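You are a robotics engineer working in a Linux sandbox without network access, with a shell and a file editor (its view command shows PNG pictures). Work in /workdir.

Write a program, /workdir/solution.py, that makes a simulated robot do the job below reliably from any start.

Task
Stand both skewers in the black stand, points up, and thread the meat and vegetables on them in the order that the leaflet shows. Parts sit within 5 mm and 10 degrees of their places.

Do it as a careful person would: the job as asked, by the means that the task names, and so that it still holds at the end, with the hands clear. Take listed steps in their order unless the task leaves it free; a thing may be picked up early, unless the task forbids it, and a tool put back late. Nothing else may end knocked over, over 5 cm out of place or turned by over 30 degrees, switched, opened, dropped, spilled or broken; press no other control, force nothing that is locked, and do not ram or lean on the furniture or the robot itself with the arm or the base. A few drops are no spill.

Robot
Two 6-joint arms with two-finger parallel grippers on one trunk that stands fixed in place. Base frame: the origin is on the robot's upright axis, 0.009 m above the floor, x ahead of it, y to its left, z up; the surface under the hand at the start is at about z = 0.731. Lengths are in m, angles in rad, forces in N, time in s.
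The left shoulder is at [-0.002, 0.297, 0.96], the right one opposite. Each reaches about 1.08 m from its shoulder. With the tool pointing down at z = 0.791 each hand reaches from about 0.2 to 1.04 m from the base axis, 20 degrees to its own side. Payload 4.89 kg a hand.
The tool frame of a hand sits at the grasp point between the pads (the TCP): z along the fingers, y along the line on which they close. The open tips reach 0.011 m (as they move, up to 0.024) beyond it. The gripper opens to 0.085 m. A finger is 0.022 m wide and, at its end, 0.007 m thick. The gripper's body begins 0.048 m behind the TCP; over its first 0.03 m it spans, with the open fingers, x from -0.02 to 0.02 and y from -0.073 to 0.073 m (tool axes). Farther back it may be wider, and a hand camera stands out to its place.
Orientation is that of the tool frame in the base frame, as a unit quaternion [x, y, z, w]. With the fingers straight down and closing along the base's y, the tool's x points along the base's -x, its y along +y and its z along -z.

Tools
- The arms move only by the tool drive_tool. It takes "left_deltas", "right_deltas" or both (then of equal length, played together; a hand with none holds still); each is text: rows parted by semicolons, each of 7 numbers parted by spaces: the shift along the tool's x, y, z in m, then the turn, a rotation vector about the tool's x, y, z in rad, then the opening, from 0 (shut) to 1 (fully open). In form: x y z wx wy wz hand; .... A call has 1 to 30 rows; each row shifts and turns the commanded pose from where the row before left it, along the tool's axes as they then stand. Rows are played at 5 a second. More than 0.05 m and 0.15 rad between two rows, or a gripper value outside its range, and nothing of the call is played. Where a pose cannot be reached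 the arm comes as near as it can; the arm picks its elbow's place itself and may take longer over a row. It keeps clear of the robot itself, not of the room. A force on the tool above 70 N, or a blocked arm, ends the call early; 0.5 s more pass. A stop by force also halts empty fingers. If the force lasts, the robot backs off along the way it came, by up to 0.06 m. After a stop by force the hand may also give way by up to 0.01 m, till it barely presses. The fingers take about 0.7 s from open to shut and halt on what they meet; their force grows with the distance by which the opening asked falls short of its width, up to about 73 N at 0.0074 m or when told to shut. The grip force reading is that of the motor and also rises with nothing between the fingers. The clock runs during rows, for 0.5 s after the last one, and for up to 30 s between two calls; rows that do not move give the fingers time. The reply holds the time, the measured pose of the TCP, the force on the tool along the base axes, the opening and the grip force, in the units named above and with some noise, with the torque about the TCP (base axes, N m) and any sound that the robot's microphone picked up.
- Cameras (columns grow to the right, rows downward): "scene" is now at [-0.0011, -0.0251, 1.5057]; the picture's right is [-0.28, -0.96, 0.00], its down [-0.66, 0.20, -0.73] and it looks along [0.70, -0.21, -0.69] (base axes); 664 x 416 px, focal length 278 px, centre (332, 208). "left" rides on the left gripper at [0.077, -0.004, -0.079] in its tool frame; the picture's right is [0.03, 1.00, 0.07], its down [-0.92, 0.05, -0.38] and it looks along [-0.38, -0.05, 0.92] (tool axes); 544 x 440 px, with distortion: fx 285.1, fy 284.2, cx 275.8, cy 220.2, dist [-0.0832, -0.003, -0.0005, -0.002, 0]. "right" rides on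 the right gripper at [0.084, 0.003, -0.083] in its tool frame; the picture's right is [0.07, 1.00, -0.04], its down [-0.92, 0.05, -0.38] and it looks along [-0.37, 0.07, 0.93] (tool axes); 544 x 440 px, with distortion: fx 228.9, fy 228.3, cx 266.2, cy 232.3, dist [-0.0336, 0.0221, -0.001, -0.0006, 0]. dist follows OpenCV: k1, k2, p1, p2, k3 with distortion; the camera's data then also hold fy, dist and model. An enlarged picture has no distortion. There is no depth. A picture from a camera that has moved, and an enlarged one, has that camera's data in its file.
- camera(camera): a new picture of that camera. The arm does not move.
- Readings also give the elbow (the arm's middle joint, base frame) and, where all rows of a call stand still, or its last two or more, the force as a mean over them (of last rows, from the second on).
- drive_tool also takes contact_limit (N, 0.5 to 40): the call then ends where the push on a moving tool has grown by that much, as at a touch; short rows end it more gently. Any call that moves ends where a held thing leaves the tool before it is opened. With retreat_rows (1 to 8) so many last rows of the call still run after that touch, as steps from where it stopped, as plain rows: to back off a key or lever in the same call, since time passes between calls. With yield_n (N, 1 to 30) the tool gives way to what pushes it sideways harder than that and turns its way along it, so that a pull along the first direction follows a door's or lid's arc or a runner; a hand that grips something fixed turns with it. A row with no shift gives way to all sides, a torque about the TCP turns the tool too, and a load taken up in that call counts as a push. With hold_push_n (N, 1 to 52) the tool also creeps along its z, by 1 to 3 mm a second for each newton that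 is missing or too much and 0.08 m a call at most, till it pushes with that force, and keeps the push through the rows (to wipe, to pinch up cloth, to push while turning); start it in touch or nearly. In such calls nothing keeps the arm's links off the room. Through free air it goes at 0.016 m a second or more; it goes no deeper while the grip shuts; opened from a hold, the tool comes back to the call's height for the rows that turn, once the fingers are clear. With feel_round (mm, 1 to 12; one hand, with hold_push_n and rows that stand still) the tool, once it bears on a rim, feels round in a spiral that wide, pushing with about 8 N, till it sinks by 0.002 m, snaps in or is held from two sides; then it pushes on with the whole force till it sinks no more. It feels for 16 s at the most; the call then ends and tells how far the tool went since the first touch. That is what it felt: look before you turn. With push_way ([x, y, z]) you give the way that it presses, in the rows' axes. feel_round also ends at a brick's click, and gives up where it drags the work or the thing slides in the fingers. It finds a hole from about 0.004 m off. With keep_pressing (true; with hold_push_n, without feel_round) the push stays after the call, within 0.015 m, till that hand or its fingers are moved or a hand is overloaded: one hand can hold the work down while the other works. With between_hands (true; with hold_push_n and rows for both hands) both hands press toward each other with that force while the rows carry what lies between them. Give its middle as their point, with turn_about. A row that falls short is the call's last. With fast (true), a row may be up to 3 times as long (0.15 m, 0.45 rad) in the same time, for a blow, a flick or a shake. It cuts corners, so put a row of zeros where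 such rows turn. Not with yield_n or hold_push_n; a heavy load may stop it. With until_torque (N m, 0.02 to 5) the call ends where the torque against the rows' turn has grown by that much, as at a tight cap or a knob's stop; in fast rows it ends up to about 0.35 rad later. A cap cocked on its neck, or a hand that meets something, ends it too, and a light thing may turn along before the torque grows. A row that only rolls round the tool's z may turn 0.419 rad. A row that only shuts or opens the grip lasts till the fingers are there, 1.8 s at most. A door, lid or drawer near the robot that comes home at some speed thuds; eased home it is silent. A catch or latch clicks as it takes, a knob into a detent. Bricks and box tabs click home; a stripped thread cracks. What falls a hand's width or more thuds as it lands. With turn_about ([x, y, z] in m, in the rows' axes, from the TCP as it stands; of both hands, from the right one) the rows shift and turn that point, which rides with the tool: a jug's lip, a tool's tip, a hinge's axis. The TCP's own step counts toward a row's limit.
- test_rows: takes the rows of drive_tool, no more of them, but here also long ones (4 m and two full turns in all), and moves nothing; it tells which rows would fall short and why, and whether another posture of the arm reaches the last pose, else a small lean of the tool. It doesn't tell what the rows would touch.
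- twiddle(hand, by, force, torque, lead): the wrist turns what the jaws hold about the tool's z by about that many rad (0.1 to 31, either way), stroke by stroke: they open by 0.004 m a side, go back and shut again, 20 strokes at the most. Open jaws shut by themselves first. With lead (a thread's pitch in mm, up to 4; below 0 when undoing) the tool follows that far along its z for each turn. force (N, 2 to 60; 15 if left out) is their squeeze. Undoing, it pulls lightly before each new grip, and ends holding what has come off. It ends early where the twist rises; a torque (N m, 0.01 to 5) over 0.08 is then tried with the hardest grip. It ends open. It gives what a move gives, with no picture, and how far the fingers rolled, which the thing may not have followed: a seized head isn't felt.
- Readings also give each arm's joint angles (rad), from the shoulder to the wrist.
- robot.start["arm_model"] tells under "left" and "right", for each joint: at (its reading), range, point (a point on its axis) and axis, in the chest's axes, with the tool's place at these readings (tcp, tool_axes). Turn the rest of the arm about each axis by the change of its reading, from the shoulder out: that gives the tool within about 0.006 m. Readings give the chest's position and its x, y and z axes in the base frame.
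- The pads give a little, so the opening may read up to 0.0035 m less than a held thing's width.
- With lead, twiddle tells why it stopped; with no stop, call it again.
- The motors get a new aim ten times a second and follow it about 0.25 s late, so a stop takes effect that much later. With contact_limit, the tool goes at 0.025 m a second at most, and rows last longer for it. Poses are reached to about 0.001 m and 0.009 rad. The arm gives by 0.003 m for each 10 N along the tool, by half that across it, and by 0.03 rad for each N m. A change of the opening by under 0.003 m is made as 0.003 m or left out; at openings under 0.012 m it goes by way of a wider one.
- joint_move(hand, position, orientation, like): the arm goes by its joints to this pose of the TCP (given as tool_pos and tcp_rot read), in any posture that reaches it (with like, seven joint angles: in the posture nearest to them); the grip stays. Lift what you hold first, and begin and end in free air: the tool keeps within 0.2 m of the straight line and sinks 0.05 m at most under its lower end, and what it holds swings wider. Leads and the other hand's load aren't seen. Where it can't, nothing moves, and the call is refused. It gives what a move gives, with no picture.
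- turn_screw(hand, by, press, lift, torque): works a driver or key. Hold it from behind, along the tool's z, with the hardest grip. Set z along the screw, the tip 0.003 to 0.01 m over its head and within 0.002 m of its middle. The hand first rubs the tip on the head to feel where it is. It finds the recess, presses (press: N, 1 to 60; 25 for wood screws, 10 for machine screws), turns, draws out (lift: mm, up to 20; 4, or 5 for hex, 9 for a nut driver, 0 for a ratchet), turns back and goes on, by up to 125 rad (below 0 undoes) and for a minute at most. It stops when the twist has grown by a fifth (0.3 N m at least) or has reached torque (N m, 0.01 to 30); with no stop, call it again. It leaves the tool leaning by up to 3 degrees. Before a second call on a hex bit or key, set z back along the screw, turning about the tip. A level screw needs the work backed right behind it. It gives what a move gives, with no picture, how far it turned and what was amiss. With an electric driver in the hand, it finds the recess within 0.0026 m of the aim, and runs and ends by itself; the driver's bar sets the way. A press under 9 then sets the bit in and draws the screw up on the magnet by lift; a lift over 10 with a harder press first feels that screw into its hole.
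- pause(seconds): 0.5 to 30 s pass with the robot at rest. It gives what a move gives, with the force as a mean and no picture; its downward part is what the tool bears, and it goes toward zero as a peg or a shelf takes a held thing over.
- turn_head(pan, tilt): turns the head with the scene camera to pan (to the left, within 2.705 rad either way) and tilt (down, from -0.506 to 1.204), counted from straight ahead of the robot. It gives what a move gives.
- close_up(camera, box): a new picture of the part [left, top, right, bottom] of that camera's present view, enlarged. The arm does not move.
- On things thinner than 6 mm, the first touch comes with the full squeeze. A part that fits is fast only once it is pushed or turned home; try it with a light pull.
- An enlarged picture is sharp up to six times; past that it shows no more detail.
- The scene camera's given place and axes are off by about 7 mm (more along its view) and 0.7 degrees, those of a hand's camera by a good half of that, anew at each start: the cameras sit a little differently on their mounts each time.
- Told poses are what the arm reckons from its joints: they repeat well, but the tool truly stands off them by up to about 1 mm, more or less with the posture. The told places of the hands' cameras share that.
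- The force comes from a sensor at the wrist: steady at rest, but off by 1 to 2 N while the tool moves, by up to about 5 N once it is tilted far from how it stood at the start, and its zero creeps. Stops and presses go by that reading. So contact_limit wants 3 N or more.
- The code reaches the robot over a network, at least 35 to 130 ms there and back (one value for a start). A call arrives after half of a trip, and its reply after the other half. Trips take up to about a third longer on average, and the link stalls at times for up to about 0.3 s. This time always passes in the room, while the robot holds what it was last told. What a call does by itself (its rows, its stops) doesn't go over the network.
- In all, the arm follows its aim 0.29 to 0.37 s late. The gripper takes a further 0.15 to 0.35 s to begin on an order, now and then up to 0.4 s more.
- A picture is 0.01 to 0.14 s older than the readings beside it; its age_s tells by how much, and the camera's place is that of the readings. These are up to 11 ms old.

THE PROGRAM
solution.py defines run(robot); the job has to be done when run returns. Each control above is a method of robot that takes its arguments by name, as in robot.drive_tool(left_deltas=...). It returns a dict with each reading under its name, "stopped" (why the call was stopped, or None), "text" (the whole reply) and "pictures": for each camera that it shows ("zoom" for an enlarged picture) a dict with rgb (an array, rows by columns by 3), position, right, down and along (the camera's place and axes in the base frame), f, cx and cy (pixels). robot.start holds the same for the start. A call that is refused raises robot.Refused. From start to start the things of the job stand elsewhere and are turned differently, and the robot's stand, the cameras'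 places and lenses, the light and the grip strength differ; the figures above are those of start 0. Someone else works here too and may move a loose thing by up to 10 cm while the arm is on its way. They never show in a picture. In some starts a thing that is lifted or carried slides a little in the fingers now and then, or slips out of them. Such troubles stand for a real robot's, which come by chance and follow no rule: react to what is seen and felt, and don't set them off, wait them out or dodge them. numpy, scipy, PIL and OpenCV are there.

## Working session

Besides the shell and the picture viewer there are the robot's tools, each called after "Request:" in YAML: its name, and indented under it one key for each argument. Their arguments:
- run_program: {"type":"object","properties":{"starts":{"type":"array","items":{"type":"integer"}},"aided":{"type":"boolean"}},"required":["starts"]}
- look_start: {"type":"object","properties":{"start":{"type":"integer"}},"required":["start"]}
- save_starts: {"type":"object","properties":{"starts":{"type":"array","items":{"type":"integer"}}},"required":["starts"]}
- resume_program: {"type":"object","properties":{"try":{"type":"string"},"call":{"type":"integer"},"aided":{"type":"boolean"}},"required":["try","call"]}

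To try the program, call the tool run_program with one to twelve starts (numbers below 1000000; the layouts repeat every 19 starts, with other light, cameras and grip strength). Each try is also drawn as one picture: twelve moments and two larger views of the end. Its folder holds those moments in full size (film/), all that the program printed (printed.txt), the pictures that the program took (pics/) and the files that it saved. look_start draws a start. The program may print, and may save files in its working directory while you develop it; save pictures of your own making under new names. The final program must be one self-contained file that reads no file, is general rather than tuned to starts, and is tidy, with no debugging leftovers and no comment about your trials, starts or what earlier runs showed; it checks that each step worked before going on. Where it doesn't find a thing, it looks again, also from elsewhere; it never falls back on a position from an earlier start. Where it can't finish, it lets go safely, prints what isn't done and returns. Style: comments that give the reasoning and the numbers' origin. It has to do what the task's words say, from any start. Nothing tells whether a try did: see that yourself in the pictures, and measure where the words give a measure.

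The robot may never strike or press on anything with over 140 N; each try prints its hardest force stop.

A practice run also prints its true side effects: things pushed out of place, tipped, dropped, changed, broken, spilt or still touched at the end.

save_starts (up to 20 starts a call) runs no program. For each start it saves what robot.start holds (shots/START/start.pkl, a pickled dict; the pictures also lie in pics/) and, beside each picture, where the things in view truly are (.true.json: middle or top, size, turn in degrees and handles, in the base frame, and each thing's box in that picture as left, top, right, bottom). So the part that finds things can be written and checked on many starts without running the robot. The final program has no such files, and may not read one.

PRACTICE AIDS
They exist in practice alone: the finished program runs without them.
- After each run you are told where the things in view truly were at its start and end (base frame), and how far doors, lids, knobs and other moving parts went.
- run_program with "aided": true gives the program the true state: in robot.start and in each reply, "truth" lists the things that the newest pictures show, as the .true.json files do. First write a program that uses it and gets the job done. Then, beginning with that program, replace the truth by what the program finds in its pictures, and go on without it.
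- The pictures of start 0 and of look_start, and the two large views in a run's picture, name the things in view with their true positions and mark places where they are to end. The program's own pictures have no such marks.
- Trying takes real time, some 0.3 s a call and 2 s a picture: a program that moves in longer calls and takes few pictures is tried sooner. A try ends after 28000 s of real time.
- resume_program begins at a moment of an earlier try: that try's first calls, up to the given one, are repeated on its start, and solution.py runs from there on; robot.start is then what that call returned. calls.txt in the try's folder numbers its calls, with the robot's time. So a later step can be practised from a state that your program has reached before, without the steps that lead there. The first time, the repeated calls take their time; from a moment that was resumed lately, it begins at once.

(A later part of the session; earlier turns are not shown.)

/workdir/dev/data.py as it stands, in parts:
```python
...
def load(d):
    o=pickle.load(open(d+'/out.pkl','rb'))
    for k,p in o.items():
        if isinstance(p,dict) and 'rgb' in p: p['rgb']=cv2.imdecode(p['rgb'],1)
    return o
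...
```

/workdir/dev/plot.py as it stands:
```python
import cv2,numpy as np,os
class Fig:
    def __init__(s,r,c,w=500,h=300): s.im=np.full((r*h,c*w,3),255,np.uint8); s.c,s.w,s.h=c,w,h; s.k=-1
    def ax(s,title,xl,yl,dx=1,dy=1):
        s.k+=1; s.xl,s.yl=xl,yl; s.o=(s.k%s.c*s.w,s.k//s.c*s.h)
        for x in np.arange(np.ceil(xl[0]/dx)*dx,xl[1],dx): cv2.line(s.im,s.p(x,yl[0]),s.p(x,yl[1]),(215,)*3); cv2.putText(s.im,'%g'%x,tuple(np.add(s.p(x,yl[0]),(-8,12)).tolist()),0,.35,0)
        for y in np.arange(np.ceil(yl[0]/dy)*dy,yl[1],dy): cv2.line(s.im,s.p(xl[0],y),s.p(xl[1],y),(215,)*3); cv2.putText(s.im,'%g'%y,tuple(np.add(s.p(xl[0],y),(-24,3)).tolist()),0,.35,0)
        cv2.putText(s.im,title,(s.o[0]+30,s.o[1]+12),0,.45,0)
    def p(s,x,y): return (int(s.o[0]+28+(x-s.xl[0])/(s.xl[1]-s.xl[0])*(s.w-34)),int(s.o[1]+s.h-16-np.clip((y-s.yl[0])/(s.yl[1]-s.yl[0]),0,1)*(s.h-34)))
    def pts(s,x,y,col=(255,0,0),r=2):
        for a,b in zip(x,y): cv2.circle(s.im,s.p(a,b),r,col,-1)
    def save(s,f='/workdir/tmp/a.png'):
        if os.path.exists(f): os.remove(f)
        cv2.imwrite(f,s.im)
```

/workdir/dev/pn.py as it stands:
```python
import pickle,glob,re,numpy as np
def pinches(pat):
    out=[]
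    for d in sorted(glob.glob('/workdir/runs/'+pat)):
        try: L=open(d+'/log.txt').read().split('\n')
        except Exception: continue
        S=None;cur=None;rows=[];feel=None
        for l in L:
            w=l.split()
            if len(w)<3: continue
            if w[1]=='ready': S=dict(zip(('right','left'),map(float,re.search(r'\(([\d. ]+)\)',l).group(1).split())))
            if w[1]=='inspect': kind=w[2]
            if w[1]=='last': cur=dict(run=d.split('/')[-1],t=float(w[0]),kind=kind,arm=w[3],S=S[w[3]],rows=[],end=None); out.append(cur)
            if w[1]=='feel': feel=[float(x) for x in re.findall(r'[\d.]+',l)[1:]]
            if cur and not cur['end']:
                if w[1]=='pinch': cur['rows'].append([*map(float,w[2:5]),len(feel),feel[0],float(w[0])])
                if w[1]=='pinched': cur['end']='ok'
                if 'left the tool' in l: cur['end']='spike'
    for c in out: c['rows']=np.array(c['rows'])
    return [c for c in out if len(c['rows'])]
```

View /workdir/tmp/a.png

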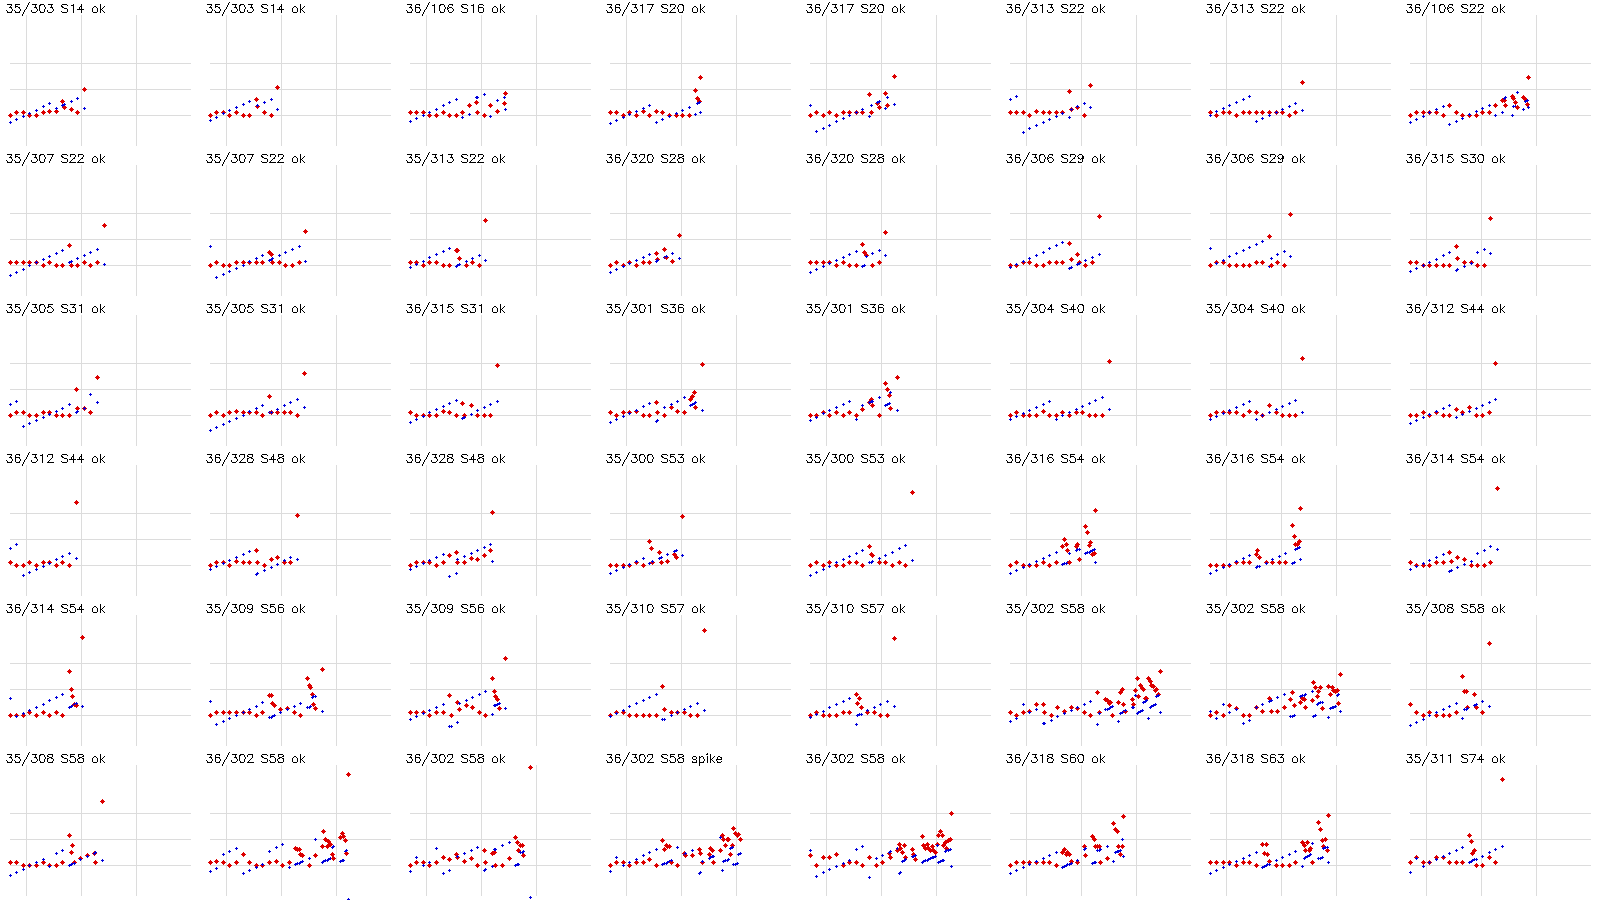

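```bash
cd /workdir/dev; python - <<'E'
import pickle,numpy as np
from plot import Fig
F=Fig(3,2,780,330)
for run in ('036_start313','036_start302','035_start302','035_start310','036_start318','036_start316'):
    T=pickle.load(open(f'../runs/{run}/trace.pkl','rb')); D=[];cmd=None
    for r in T:
        if r['call']=='drive_tool' and 'right_deltas' in r['args']:
            rows=r['args']['right_deltas'].split(';'); cmd=float(rows[-1].split()[-1])*85 if len(rows)==1 else None
        elif r['call']!='pause': cmd=None
        if cmd: D.append((cmd,r['right_gripper_width']*1000,r['right_grip_force'],r['call']=='pause'))
    D=np.array(D); F.ax(run,(30,48),(-2,2),1,.5)
    for m,c in ((D[:,3]==0,(255,0,0)),(D[:,3]==1,(0,0,255))): F.pts(D[m,0],D[m,1]-D[m,0],c,2 if c[0] else 1)
    print(run,sorted(set(D[(D[:,1]>30)&(D[:,1]<42),1].round(1).tolist())))
F.save()
E
```

```text
036_start313 [31.1, 31.4, 31.8, 32.9, 33.3, 34.0, 34.4, 35.5, 35.9, 36.3, 36.6, 37.4, 38.1, 38.5, 39.2, 39.6, 40.0, 40.3, 40.7, 41.1]
036_start302 [31.5, 31.9, 32.5, 32.9, 33.3, 33.6, 34.0, 34.8, 35.2, 35.5, 35.9, 36.5, 36.9, 37.2, 37.6, 38.0, 38.4, 38.8, 39.1, 39.5, 40.1, 40.5, 40.9, 41.2, 41.6]
035_start302 [31.9, 32.5, 32.9, 33.3, 33.6, 34.0, 34.4, 34.8, 35.2, 35.5, 35.9, 36.5, 36.9, 37.2, 37.6, 38.0, 38.4, 38.8, 39.1, 39.5, 40.1, 40.5, 40.9, 41.2]
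035_start310 [31.4, 31.8, 32.6, 33.3, 35.9, 36.3, 36.6, 37.4, 38.1, 38.5, 38.9, 39.2, 39.6, 40.0, 40.3, 41.1]
036_start318 [32.0, 32.3, 32.6, 33.3, 33.7, 34.0, 34.3, 34.7, 35.4, 35.7, 36.0, 36.4, 37.1, 38.1, 38.4, 39.1, 40.1, 40.5, 40.8, 41.1, 41.5]
036_start316 [31.9, 32.5, 32.8, 33.1, 33.9, 36.0, 36.5, 36.8, 37.1, 38.3, 39.1, 40.0, 40.3, 40.9, 41.2]
```

View /workdir/tmp/a.png

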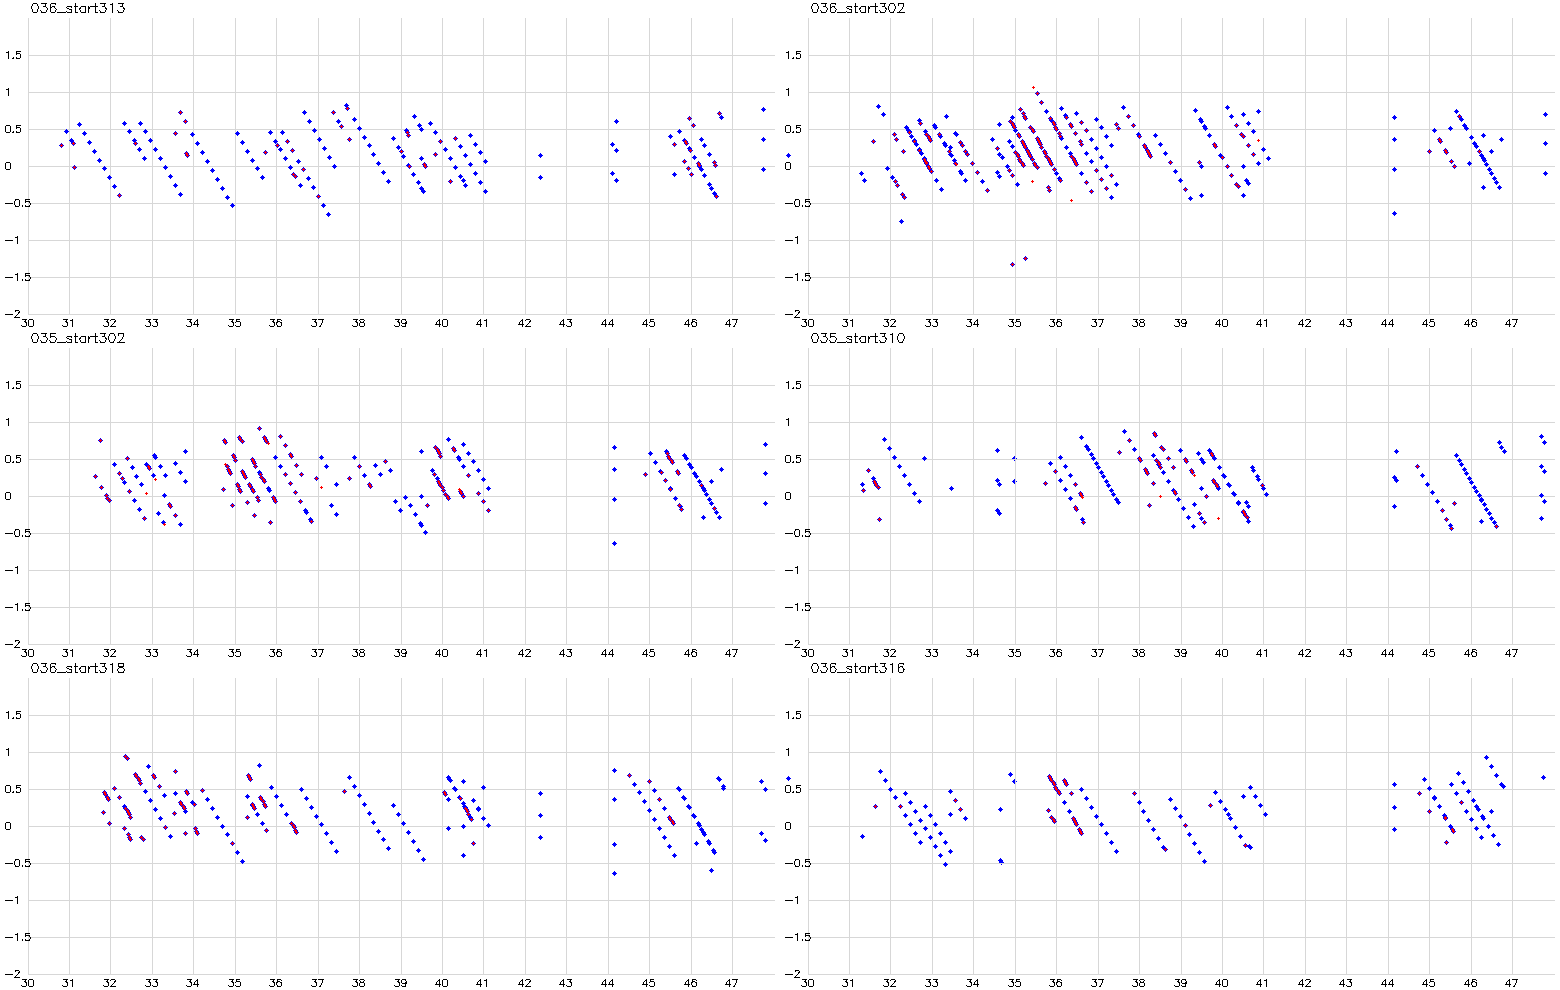

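```bash
cd /workdir
grep -n "15[89][0-9]\.\|160[0-9]\." runs/036_start302/calls.txt | sed -n 1,30p | cut -c1-150
cat > solution.py <<'E'
import numpy as np, pickle
def run(robot):
    D=[]
    def jaws(w,tag,n=0):
        r=robot.drive_tool(right_deltas="0 0 0 0 0 0 %.6f"%(w/85))
        F=[r['right_grip_force']]; W=[r['right_gripper_width']*1000]; st=r['stopped']
        for _ in range(n):
            r=robot.pause(seconds=0.5); F.append(r['right_grip_force']); W.append(r['right_gripper_width']*1000)
        D.append((tag,w,W,F,st,r['time_s'])); return st
    for w in np.arange(41,38,-.15): jaws(46,'o'); jaws(w,'A')
    for w in np.arange(41,38,-.15): jaws(w+3.05,'o'); jaws(w,'B')
    for o in np.arange(43,49,.3): jaws(o,'o'); jaws(39.5,'C')
    for w in np.arange(36.6,34.7,-.2):
        for i in range(7):
            jaws(44.2,'o')
            if jaws(w,'D',3): break
        else: continue
        break
    pickle.dump(D,open('D.pkl','wb'))
E
```

```text
1036:1036 1584.3 s joint_move
1037:1037 1586.7 s drive_tool
1038:1038 1586.9 s close_up
1039:1039 1588.5 s joint_move
1040:1040 1590.3 s drive_tool
1041:1041 1590.5 s close_up
1042:1042 1593.3 s joint_move
1043:1043 1595.7 s drive_tool
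1044:1044 1595.9 s close_up
1045:1045 1596.9 s drive_tool
1046:1046 1600.5 s drive_tool
1047:1047 1602.1 s drive_tool
1048:1048 1603.6 s drive_tool
1049:1049 1605.0 s drive_tool
1050:1050 1606.4 s drive_tool
1051:1051 1607.8 s drive_tool
1052:1052 1609.2 s drive_tool
```

Request:
resume_program:
  try: "036_start302"
  call: 1046

```text
start 302: the program ran to its end; ended at 2093 s after 380 calls; force stops 0; side effects: st tomato1 broken; picture: runs/037_start302/film.png
truly, at the start (base frame, m): skewer stand middle [0.888, -0.199, 0.752], turned 96.0 degrees; steel skewer middle [0.689, -0.135, 0.761], turned -172.0 degrees; steel skewer middle [0.74, -0.141, 0.761], turned -178.0 degrees; red onion round middle [0.91, -0.541, 0.752], turned -160.0 degrees; lamb cube middle [0.734, -0.427, 0.758], turned 47.0 degrees; green pepper chunk middle [0.954, 0.062, 0.754], turned -147.0 degrees; lamb cube middle [0.869, 0.11, 0.758], turned -105.0 degrees; small tomato middle [0.913, -0.398, 0.751], turned -156.0 degrees; aubergine round middle [0.777, -0.639, 0.757], turned -19.0 degrees; kofte ball middle [0.663, 0.044, 0.746], turned 164.0 degrees; aubergine round middle [0.66, -0.417, 0.747], turned 39.0 degrees; kofte ball middle [0.889, -0.023, 0.746], turned -3.0 degrees; small tomato middle [0.627, -0.297, 0.75], turned -131.0 degrees; skewer rest middle [0.711, -0.115, 0.749], turned -93.0 degrees; meat board middle [0.875, 0.109, 0.739], turned -78.0 degrees; vegetable board middle [0.826, -0.5, 0.739], turned -77.0 degrees
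truly, at the end (base frame, m): skewer stand middle [0.888, -0.199, 0.752], turned 96.0 degrees; steel skewer middle [0.882, -0.144, 0.856], turned 71.0 degrees; steel skewer middle [0.894, -0.253, 0.856], turned 65.0 degrees; red onion round middle [0.883, -0.143, 0.813], turned -128.0 degrees; lamb cube middle [0.883, -0.144, 0.883], turned 88.0 degrees; green pepper chunk middle [0.882, -0.144, 0.859], turned -159.0 degrees; lamb cube middle [0.883, -0.144, 0.835], turned -157.0 degrees; small tomato middle [0.883, -0.144, 0.913], turned -149.0 degrees; kofte ball middle [0.895, -0.254, 0.841], turned 139.0 degrees; aubergine round middle [0.66, -0.417, 0.747], turned 39.0 degrees; kofte ball middle [0.893, -0.253, 0.817], turned 35.0 degrees; small tomato middle [0.63, -0.297, 0.75], turned -130.0 degrees; skewer rest middle [0.711, -0.115, 0.749], turned -93.0 degrees; vegetable board middle [0.826, -0.5, 0.739], turned -77.0 degrees
```

```bash
cd /workdir; python - <<'E'
import pickle,numpy as np
D=pickle.load(open('runs/037_start302/D.pkl','rb'))
for tag in 'ABC':
    print(tag,' '.join('%.1f>%.2f:%.1f'%(D[i-1][2][0],d[1],d[2][0]) for i,d in enumerate(D) if d[0]==tag))
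    print('  F',[d[3][0] for d in D if d[0]==tag])
last=None
for i,d in enumerate(D):
    if d[0]=='D':
        if d[1]!=last: print('\n%.1f'%d[1],end=' '); last=d[1]
        print('| %.1f>%.1f %.1f%s'%(D[i-1][2][0],np.mean(d[2]),np.mean(d[3]),'!' if d[4] else ''),end=' ')
E
```

```text
A 46.0>41.00:40.9 46.0>40.85:40.9 46.0>40.70:40.9 46.0>40.55:40.9 46.0>40.40:40.9 46.0>40.25:40.1 46.0>40.10:40.1 46.0>39.95:40.1 46.0>39.80:40.1 46.0>39.65:40.1 46.0>39.50:40.1 46.0>39.35:40.1 46.0>39.20:38.8 46.0>39.05:38.8 46.0>38.90:39.1 46.0>38.75:38.8 46.0>38.60:38.8 46.0>38.45:38.8 45.6>38.30:38.8 46.0>38.15:38.8
  F [0.0, 0.1, 0.0, 0.1, 0.1, 0.0, 0.2, 0.0, 0.2, 0.2, 0.0, 0.8, 0.1, 0.1, 0.1, 0.0, 0.1, 0.0, 0.0, 0.1]
B 44.1>41.00:40.9 43.5>40.85:40.9 43.5>40.70:40.9 43.5>40.55:40.9 43.5>40.40:40.9 43.5>40.25:40.5 43.5>40.10:40.5 43.5>39.95:39.5 42.4>39.80:39.5 42.4>39.65:39.5 42.4>39.50:39.5 42.4>39.35:39.1 42.4>39.20:39.1 42.4>39.05:39.1 42.0>38.90:39.1 42.0>38.75:39.1 42.0>38.60:39.1 42.0>38.45:38.4 41.2>38.30:38.4 41.2>38.15:38.4
  F [0.0, 0.0, 0.1, 0.5, 0.1, 0.1, 0.5, 0.1, 0.5, 0.0, 0.6, 0.8, 0.2, 0.0, 0.0, 0.3, 0.7, 0.3, 0.1, 0.1]
C 43.1>39.50:39.1 43.1>39.50:39.1 44.5>39.50:39.1 44.5>39.50:39.1 44.5>39.50:39.1 44.5>39.50:39.1 45.2>39.50:39.1 45.2>39.50:39.1 45.2>39.50:39.1 46.4>39.50:39.1 46.0>39.50:39.1 46.0>39.50:39.1 46.4>39.50:39.1 47.1>39.50:39.1 47.1>39.50:39.1 47.1>39.50:39.1 48.5>39.50:39.1 48.1>39.50:39.1 48.1>39.50:39.1 49.2>39.50:39.1
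  F [0.0, 0.1, 0.1, 0.2, 0.0, 0.1, 0.1, 0.7, 0.1, 0.0, 0.1, 0.1, 0.0, 0.1, 0.0, 0.2, 0.1, 0.1, 0.1, 0.0]

36.6 | 44.1>37.2 0.2 | 44.1>37.1 0.1 | 44.1>37.2 0.0 | 44.1>37.0 0.1 | 44.1>37.2 0.1 | 44.5>37.2 0.1 | 44.1>37.2 0.1 
36.4 | 44.5>36.5 0.6 | 44.5>36.5 0.5 | 44.5>36.6 0.6 | 44.5>36.6 0.5 | 44.5>36.9 0.5 | 44.5>36.9 0.1 | 44.8>36.9 0.2 
36.2 | 44.8>36.9 0.3 | 44.8>36.9 0.2 | 44.8>36.9 0.1 | 44.8>36.9 0.1 | 44.8>36.9 0.1 | 44.8>36.9 0.1 | 44.8>36.9 0.1 
36.0 | 44.8>35.9 0.6 | 44.8>35.9 0.5 | 44.1>35.9 0.7 | 44.1>35.9 0.4 | 44.1>35.9 0.5 | 44.1>36.1 0.4 | 44.1>36.0 0.7 
35.8 | 44.1>36.5 0.5 | 44.1>36.5 0.8 | 44.5>36.5 0.7 | 44.5>36.5 0.6 | 44.5>36.5 0.4 | 44.5>35.5 0.9 | 44.5>35.5 0.7 
35.6 | 44.8>35.6 0.6 | 44.8>35.9 0.8 | 44.8>35.9 0.5 | 44.8>35.9 0.4 | 44.8>35.9 0.7 | 44.1>35.9 0.6 | 44.1>35.9 0.9 
35.4 | 44.1>35.2 1.1 | 44.1>35.5 1.3 | 44.5>35.5 0.9 | 44.5>35.5 0.8 | 44.8>35.5 0.7 | 44.8>35.9 0.4 | 44.8>35.9 1.0 
35.2 | 44.1>35.2 1.2 | 44.1>35.2 1.2 | 44.5>35.5 0.1! 
```

```bash
cd /workdir/dev; python - <<'E'
from pn import *
import collections
P=pinches('03[56]*')
R=collections.defaultdict(list)
for c in P:
    r=c['rows']; i=np.flatnonzero((r[:,2]>=.4)); first=r[i[0],0]
    R[c['run'][1:3]+'/'+c['run'][-3:]].append((c['kind'],'%s %4.1f/%.1f/%d/%.1f'%(c['kind'][0],r[-1,0],first-r[-1,0],len(i),r[-1,2])))
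print('asked at end / asked since first touch / touches / force')
for k,v in R.items(): print(k,' '.join(s for n,s in sorted(v) if n in('tomato','kofte','pepper')))
E
```

```text
asked at end / asked since first touch / touches / force
35/300 k  0.2/0.7/4/2.5 k  0.9/0.4/2/2.3 p -0.7/0.7/3/4.2 t -0.0/0.6/5/1.9 t -0.6/0.8/3/2.8
35/301 k -0.1/0.0/1/1.5 k -0.8/0.6/4/1.6 p -0.0/0.0/1/1.9 t -0.3/0.5/6/1.4 t -0.4/0.8/5/1.9
35/302 k  0.0/0.7/12/2.2 k -0.2/0.5/6/1.9 p  0.1/0.3/4/2.7 t -1.1/1.3/20/1.6 t -1.4/2.2/29/1.7
35/303 k  0.4/0.4/2/1.8 k -0.1/0.0/1/1.0 p -0.5/0.0/1/1.1 t  0.1/0.4/2/1.0 t -0.1/0.4/2/1.0
35/304 k -0.4/0.1/6/1.9 k -0.9/0.7/13/1.9 p -0.2/0.5/3/2.0 t -0.4/0.0/1/2.2 t -0.5/0.0/1/2.0
35/305 k -0.1/0.5/3/2.0 k -0.9/0.5/2/1.6 p -0.1/0.0/1/2.0 t -0.3/0.4/2/1.4 t -0.4/0.6/2/1.6
35/307 k  0.9/0.0/1/1.9 k -0.1/0.0/1/1.4 p -0.5/0.0/1/1.5 t -0.4/0.6/2/1.5 t -0.4/0.7/3/1.3
35/308 k  0.2/0.2/7/2.2 k  0.6/0.4/6/2.0 p -0.3/0.6/4/3.5 t -0.1/1.4/6/2.8 t -0.4/0.6/5/2.5
35/309 k  0.5/0.4/5/2.8 k -0.7/0.5/5/2.5 p  0.1/0.7/4/2.1 t -0.4/1.0/7/2.2 t -0.7/1.0/9/1.8
35/310 k -0.2/1.0/10/1.8 k -1.4/1.0/14/1.7 p -0.2/0.4/6/2.5 t -0.2/0.7/4/3.0 t -0.4/0.8/2/3.2
35/311 k  0.9/0.4/4/3.7 k  0.9/0.4/5/3.4 p  0.2/0.5/3/2.5 t -0.4/0.6/5/3.3 t -0.5/0.6/5/3.2
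35/313 k  0.2/0.4/2/1.0 p -0.6/0.3/3/1.5 t -0.1/0.5/3/1.7
36/106 k  0.5/0.0/1/1.6 k  0.6/0.0/1/1.3 p  0.1/0.0/1/1.3 t -0.4/0.5/3/0.8 t -0.9/0.5/9/1.4
36/302 k  0.2/0.5/2/2.1 k -0.3/0.9/4/2.1 p  0.1/0.8/6/2.3 t -0.9/1.4/10/3.8 t -1.1/1.4/24/1.0 t -1.2/1.9/18/3.5 t -1.3/2.1/28/2.0
36/306 k  0.2/0.6/2/1.3 k -0.7/0.0/1/1.8 p  0.0/1.0/3/1.3 t -0.2/0.4/2/1.9 t -0.3/0.5/3/1.9
36/312 k  0.3/0.4/5/1.6 k -0.8/0.4/3/1.6 p  0.2/0.8/2/2.0 t  0.1/0.0/1/2.4 t -0.3/0.0/1/2.0
36/313 k  0.1/0.0/1/1.1 k -0.7/0.6/5/1.0 p -0.7/0.3/3/1.9 t -0.2/0.4/2/1.1 t -0.4/0.0/1/1.2
36/314 k -0.3/0.3/6/2.2 k -0.7/0.4/5/2.5 p  0.2/0.0/1/2.4 t -0.0/0.2/5/3.0 t -0.3/0.9/2/3.0
36/315 k  0.4/0.4/4/1.6 k  0.7/0.0/1/1.6 p  0.1/0.6/2/2.1 t -0.2/0.6/2/1.8 t -0.3/0.6/2/1.9
36/316 k -0.0/0.0/1/2.4 k -0.3/0.8/3/2.4 p -0.5/0.0/1/1.9 t -0.3/0.6/13/2.1 t -0.3/0.8/8/2.2
36/317 k  0.8/0.0/1/1.3 k -0.7/0.0/1/1.6 p  0.2/0.0/1/1.2 t -0.2/0.5/4/1.5 t -0.3/0.1/4/1.4
36/318 k  0.2/0.7/4/3.0 k  0.4/0.6/4/3.4 p -0.3/0.7/11/2.3 t -0.8/1.1/18/1.9 t -0.9/1.2/17/1.9
36/320 k -0.1/0.6/2/1.6 k -0.9/0.0/1/1.3 p  0.2/0.6/2/1.6 t  0.0/0.4/3/1.1 t -0.1/0.4/3/1.3
36/328 k  0.2/0.7/3/3.4 k -0.7/0.4/6/3.1 p -0.3/0.7/12/1.8 t -0.2/0.7/3/2.0 t -0.3/0.8/2/1.9
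```

```bash
cd /workdir/dev; python - <<'E'
import pickle,numpy as np
from plot import Fig
F=Fig(3,3,520,230)
for run in ('036_start313','036_start302','036_start318','036_start316','036_start106','035_start311'):
    T=pickle.load(open(f'../runs/{run}/trace.pkl','rb'))
    f=np.array([r['right_grip_force'] for r in T if 'right_grip_force' in r and .03<r['right_gripper_width']<.047]); g=np.array([r['left_grip_force'] for r in T if 'right_grip_force' in r and r['left_gripper_width']>.07])
    F.ax(run,(0,4),(0,60),.5,20); v,n=np.unique(f,return_counts=True); F.pts(v,n,(255,0,0),3)
    print(run,'free',np.bincount(np.rint(g*10).astype(int))[:12])
# drift law: next force against this force at touches
from pn import *
P=pinches('03[56]*')
for lo,hi in ((0,25),(25,45),(45,99)):
    F.ax('F next vs F, S %d-%d'%(lo,hi),(0,2.5),(0,4.5),.5,.5)
    for c in P:
        r=c['rows']
        if lo<c['S']<=hi: m=r[:-1,2]>.3; F.pts(r[:-1,2][m],r[1:,2][m],(0,0,255) if c['kind']=='tomato' else (255,0,0),2)
F.save()
E
```

```text
036_start313 free [360 372  42   1]
036_start302 free [640 641  80   9]
036_start318 free [348 369  46   2]
036_start316 free [205 207  27]
036_start106 free [49 48  7]
035_start311 free [356 365  37]
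```

View /workdir/tmp/a.png

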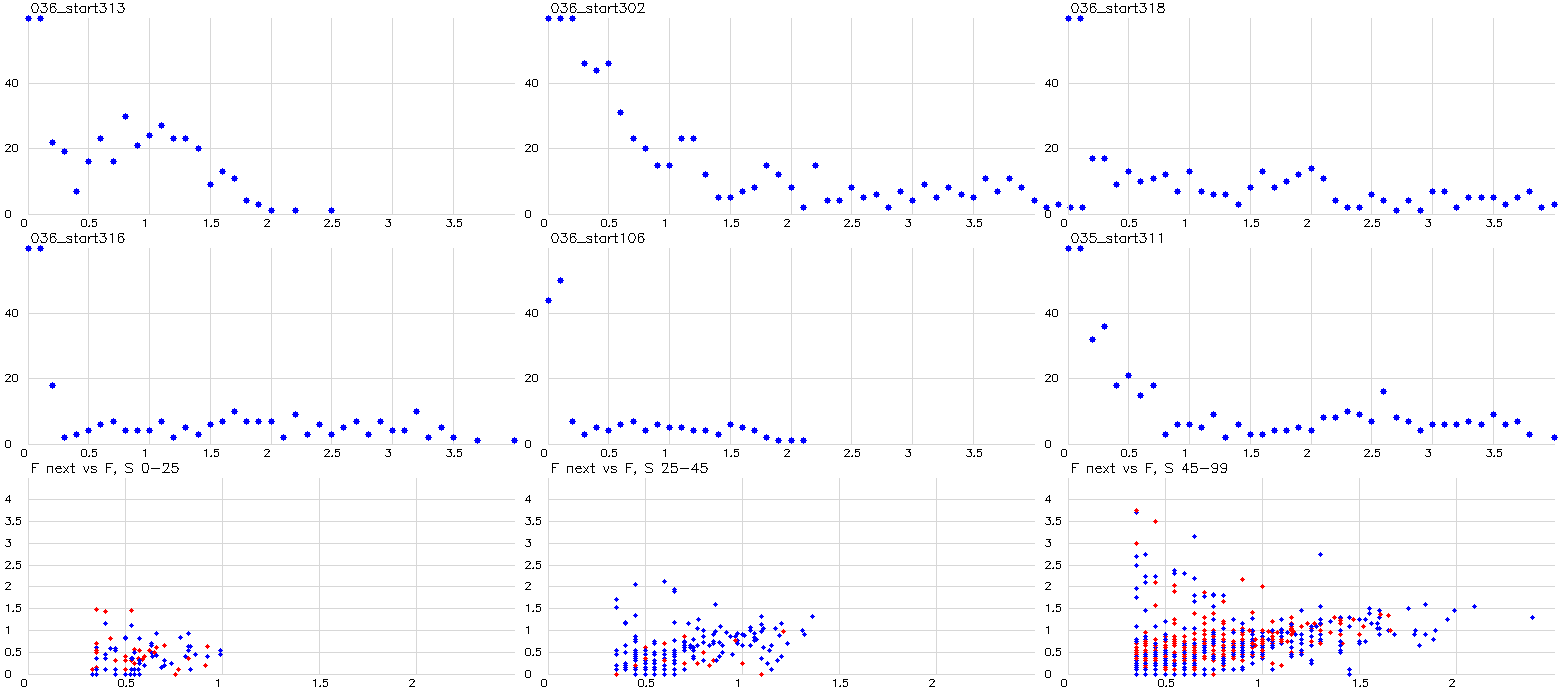

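```bash
cd /workdir; cat > solution.py <<'E'
import numpy as np, pickle
from scipy.spatial.transform import Rotation as Ro
def run(robot):
    S={}
    def go(w,rows=[(0,0,0)]):
        m=Ro.from_quat(S['r']['right_tcp_rot']).as_matrix() if S else np.eye(3)
        S['r']=robot.drive_tool(right_deltas=';'.join("%f %f %f 0 0 0 %.6f"%(*(np.array(d)@m),w/85) for d in rows)); return S['r']
    def feel(n=4):
        R=[S['r']]+[robot.pause(seconds=.5) for _ in range(n-1)]
        return np.mean([r['right_grip_force'] for r in R]),np.mean([r['right_gripper_width'] for r in R])*1000
    def rel():
        r=S['r']; p=np.array(r['right_tool_pos']); t=min([t for t in r['truth'] if 'tomato' in t['name']],key=lambda t:np.linalg.norm(t['centre']-p))
        return ((t['centre']-p)*1000).round(), t['tilt']
    def fz(): return np.mean([robot.pause(seconds=2)['right_contact_force'][2] for _ in range(4)])
    for rep in range(2):
        w=37.3; touched=False; last=99; out=[]
        while True:
            go(44.2); go(w); f,x=feel(); out.append('%.2f:%.1f/%.1f'%(w,x,f))
            if touched and last-x>.6: break
            if f<.3: w-=.15
            else: touched=True
            last=x
        print(*out); print('grip',rel(),feel(8))
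        go(w,[(0,0,.01)]*2+[(0,0,0)]*2); print('lifted',rel()); a=fz(); go(w); print('waited',rel())
        for k in range(2):
            go(w,[(0,0,.04),(0,0,-.04)]*6+[(0,0,0)]*2); print('shaken',rel(),feel())
        go(w,[(0,0,-.005)]*4+[(0,0,0)]*2); go(50); go(50,[(0,0,.01)]*2+[(0,0,0)]*2); print('weight',fz()-a); go(50,[(0,0,-.01)]*2+[(0,0,0)]*2)
E
```

```text
(no output)
```

Request:
resume_program:
  try: "036_start302"
  call: 1046
  aided: true

```text
start 302: the program ran to its end; ended at 1915 s after 233 calls; force stops 0; side effects: none; picture: runs/038_start302/film.png
truly, at the start (base frame, m): skewer stand middle [0.888, -0.199, 0.752], turned 96.0 degrees; steel skewer middle [0.689, -0.135, 0.761], turned -172.0 degrees; steel skewer middle [0.74, -0.141, 0.761], turned -178.0 degrees; red onion round middle [0.91, -0.541, 0.752], turned -160.0 degrees; lamb cube middle [0.734, -0.427, 0.758], turned 47.0 degrees; green pepper chunk middle [0.954, 0.062, 0.754], turned -147.0 degrees; lamb cube middle [0.869, 0.11, 0.758], turned -105.0 degrees; small tomato middle [0.913, -0.398, 0.751], turned -156.0 degrees; aubergine round middle [0.777, -0.639, 0.757], turned -19.0 degrees; kofte ball middle [0.663, 0.044, 0.746], turned 164.0 degrees; aubergine round middle [0.66, -0.417, 0.747], turned 39.0 degrees; kofte ball middle [0.889, -0.023, 0.746], turned -3.0 degrees; small tomato middle [0.627, -0.297, 0.75], turned -131.0 degrees; skewer rest middle [0.711, -0.115, 0.749], turned -93.0 degrees; meat board middle [0.875, 0.109, 0.739], turned -78.0 degrees; vegetable board middle [0.826, -0.5, 0.739], turned -77.0 degrees
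truly, at the end (base frame, m): skewer stand middle [0.888, -0.199, 0.752], turned 96.0 degrees; steel skewer middle [0.882, -0.144, 0.856], turned 71.0 degrees; steel skewer middle [0.894, -0.253, 0.856], turned 65.0 degrees; red onion round middle [0.883, -0.143, 0.813], turned -128.0 degrees; lamb cube middle [0.883, -0.144, 0.883], turned 88.0 degrees; green pepper chunk middle [0.882, -0.144, 0.859], turned -159.0 degrees; lamb cube middle [0.883, -0.144, 0.835], turned -157.0 degrees; small tomato middle [0.883, -0.144, 0.913], turned -149.0 degrees; kofte ball middle [0.895, -0.254, 0.841], turned 139.0 degrees; aubergine round middle [0.66, -0.417, 0.747], turned 39.0 degrees; kofte ball middle [0.893, -0.253, 0.817], turned 35.0 degrees; small tomato middle [0.627, -0.298, 0.75], turned -131.0 degrees; skewer rest middle [0.711, -0.115, 0.749], turned -93.0 degrees; vegetable board middle [0.826, -0.5, 0.739], turned -77.0 degrees
37.30:38.0/0.1 37.15:37.0/0.1 37.00:36.9/0.1 36.85:36.9/0.1 36.70:36.9/0.2 36.55:36.9/0.1 36.40:36.9/0.0 36.25:35.9/0.5 36.25:36.0/0.7 36.25:36.5/0.8 36.25:36.5/0.6 36.25:36.5/0.8 36.25:36.5/0.9 36.25:36.8/0.7 36.25:36.9/0.6 36.25:36.9/0.2 36.10:36.9/0.4 36.10:36.9/0.5 36.10:36.9/0.2 35.95:35.5/0.8
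grip (array([10.,  3., -8.]), 0) (np.float64(0.75), np.float64(35.5))
lifted (array([10.,  3., -8.]), 0)
waited (array([10.,  3., -8.]), 0)
shaken (array([10.,  3., -8.]), 0) (np.float64(0.9249999999999999), np.float64(35.5))
shaken (array([10.,  3., -8.]), 0) (np.float64(0.42500000000000004), np.float64(35.5))
weight 0.5499999999999999
37.30:37.6/0.2 37.15:37.6/0.1 37.00:36.9/0.1 36.85:36.9/0.0 36.70:36.9/0.1 36.55:36.9/0.1 36.40:36.9/0.2 36.25:36.9/0.4 36.25:36.9/0.1 36.10:36.9/0.4 36.10:36.9/0.7 36.10:36.9/0.3 36.10:36.9/0.6 36.10:36.9/0.1 35.95:35.9/0.6
grip (array([10.,  3., -8.]), 0) (np.float64(0.5375000000000001), np.float64(35.9))
lifted (array([10.,  3., -8.]), 0)
waited (array([10.,  3., -8.]), 0)
shaken (array([10.,  3., -7.]), 0) (np.float64(0.65), np.float64(35.9))
shaken (array([10.,  2., -8.]), 0) (np.float64(0.6), np.float64(35.9))
weight 0.125
```

```bash
cd /workdir; wc -l dev/parts/*.py
```

```text
   87 dev/parts/10_geometry.py
   72 dev/parts/15_things.py
  234 dev/parts/20_robot.py
   61 dev/parts/30_calib.py
  104 dev/parts/40_fit.py
  226 dev/parts/50_find.py
  169 dev/parts/60_table.py
  162 dev/parts/70_plan.py
  142 dev/parts/75_look.py
   55 dev/parts/78_held.py
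  292 dev/parts/80_cook.py
 1604 total
```

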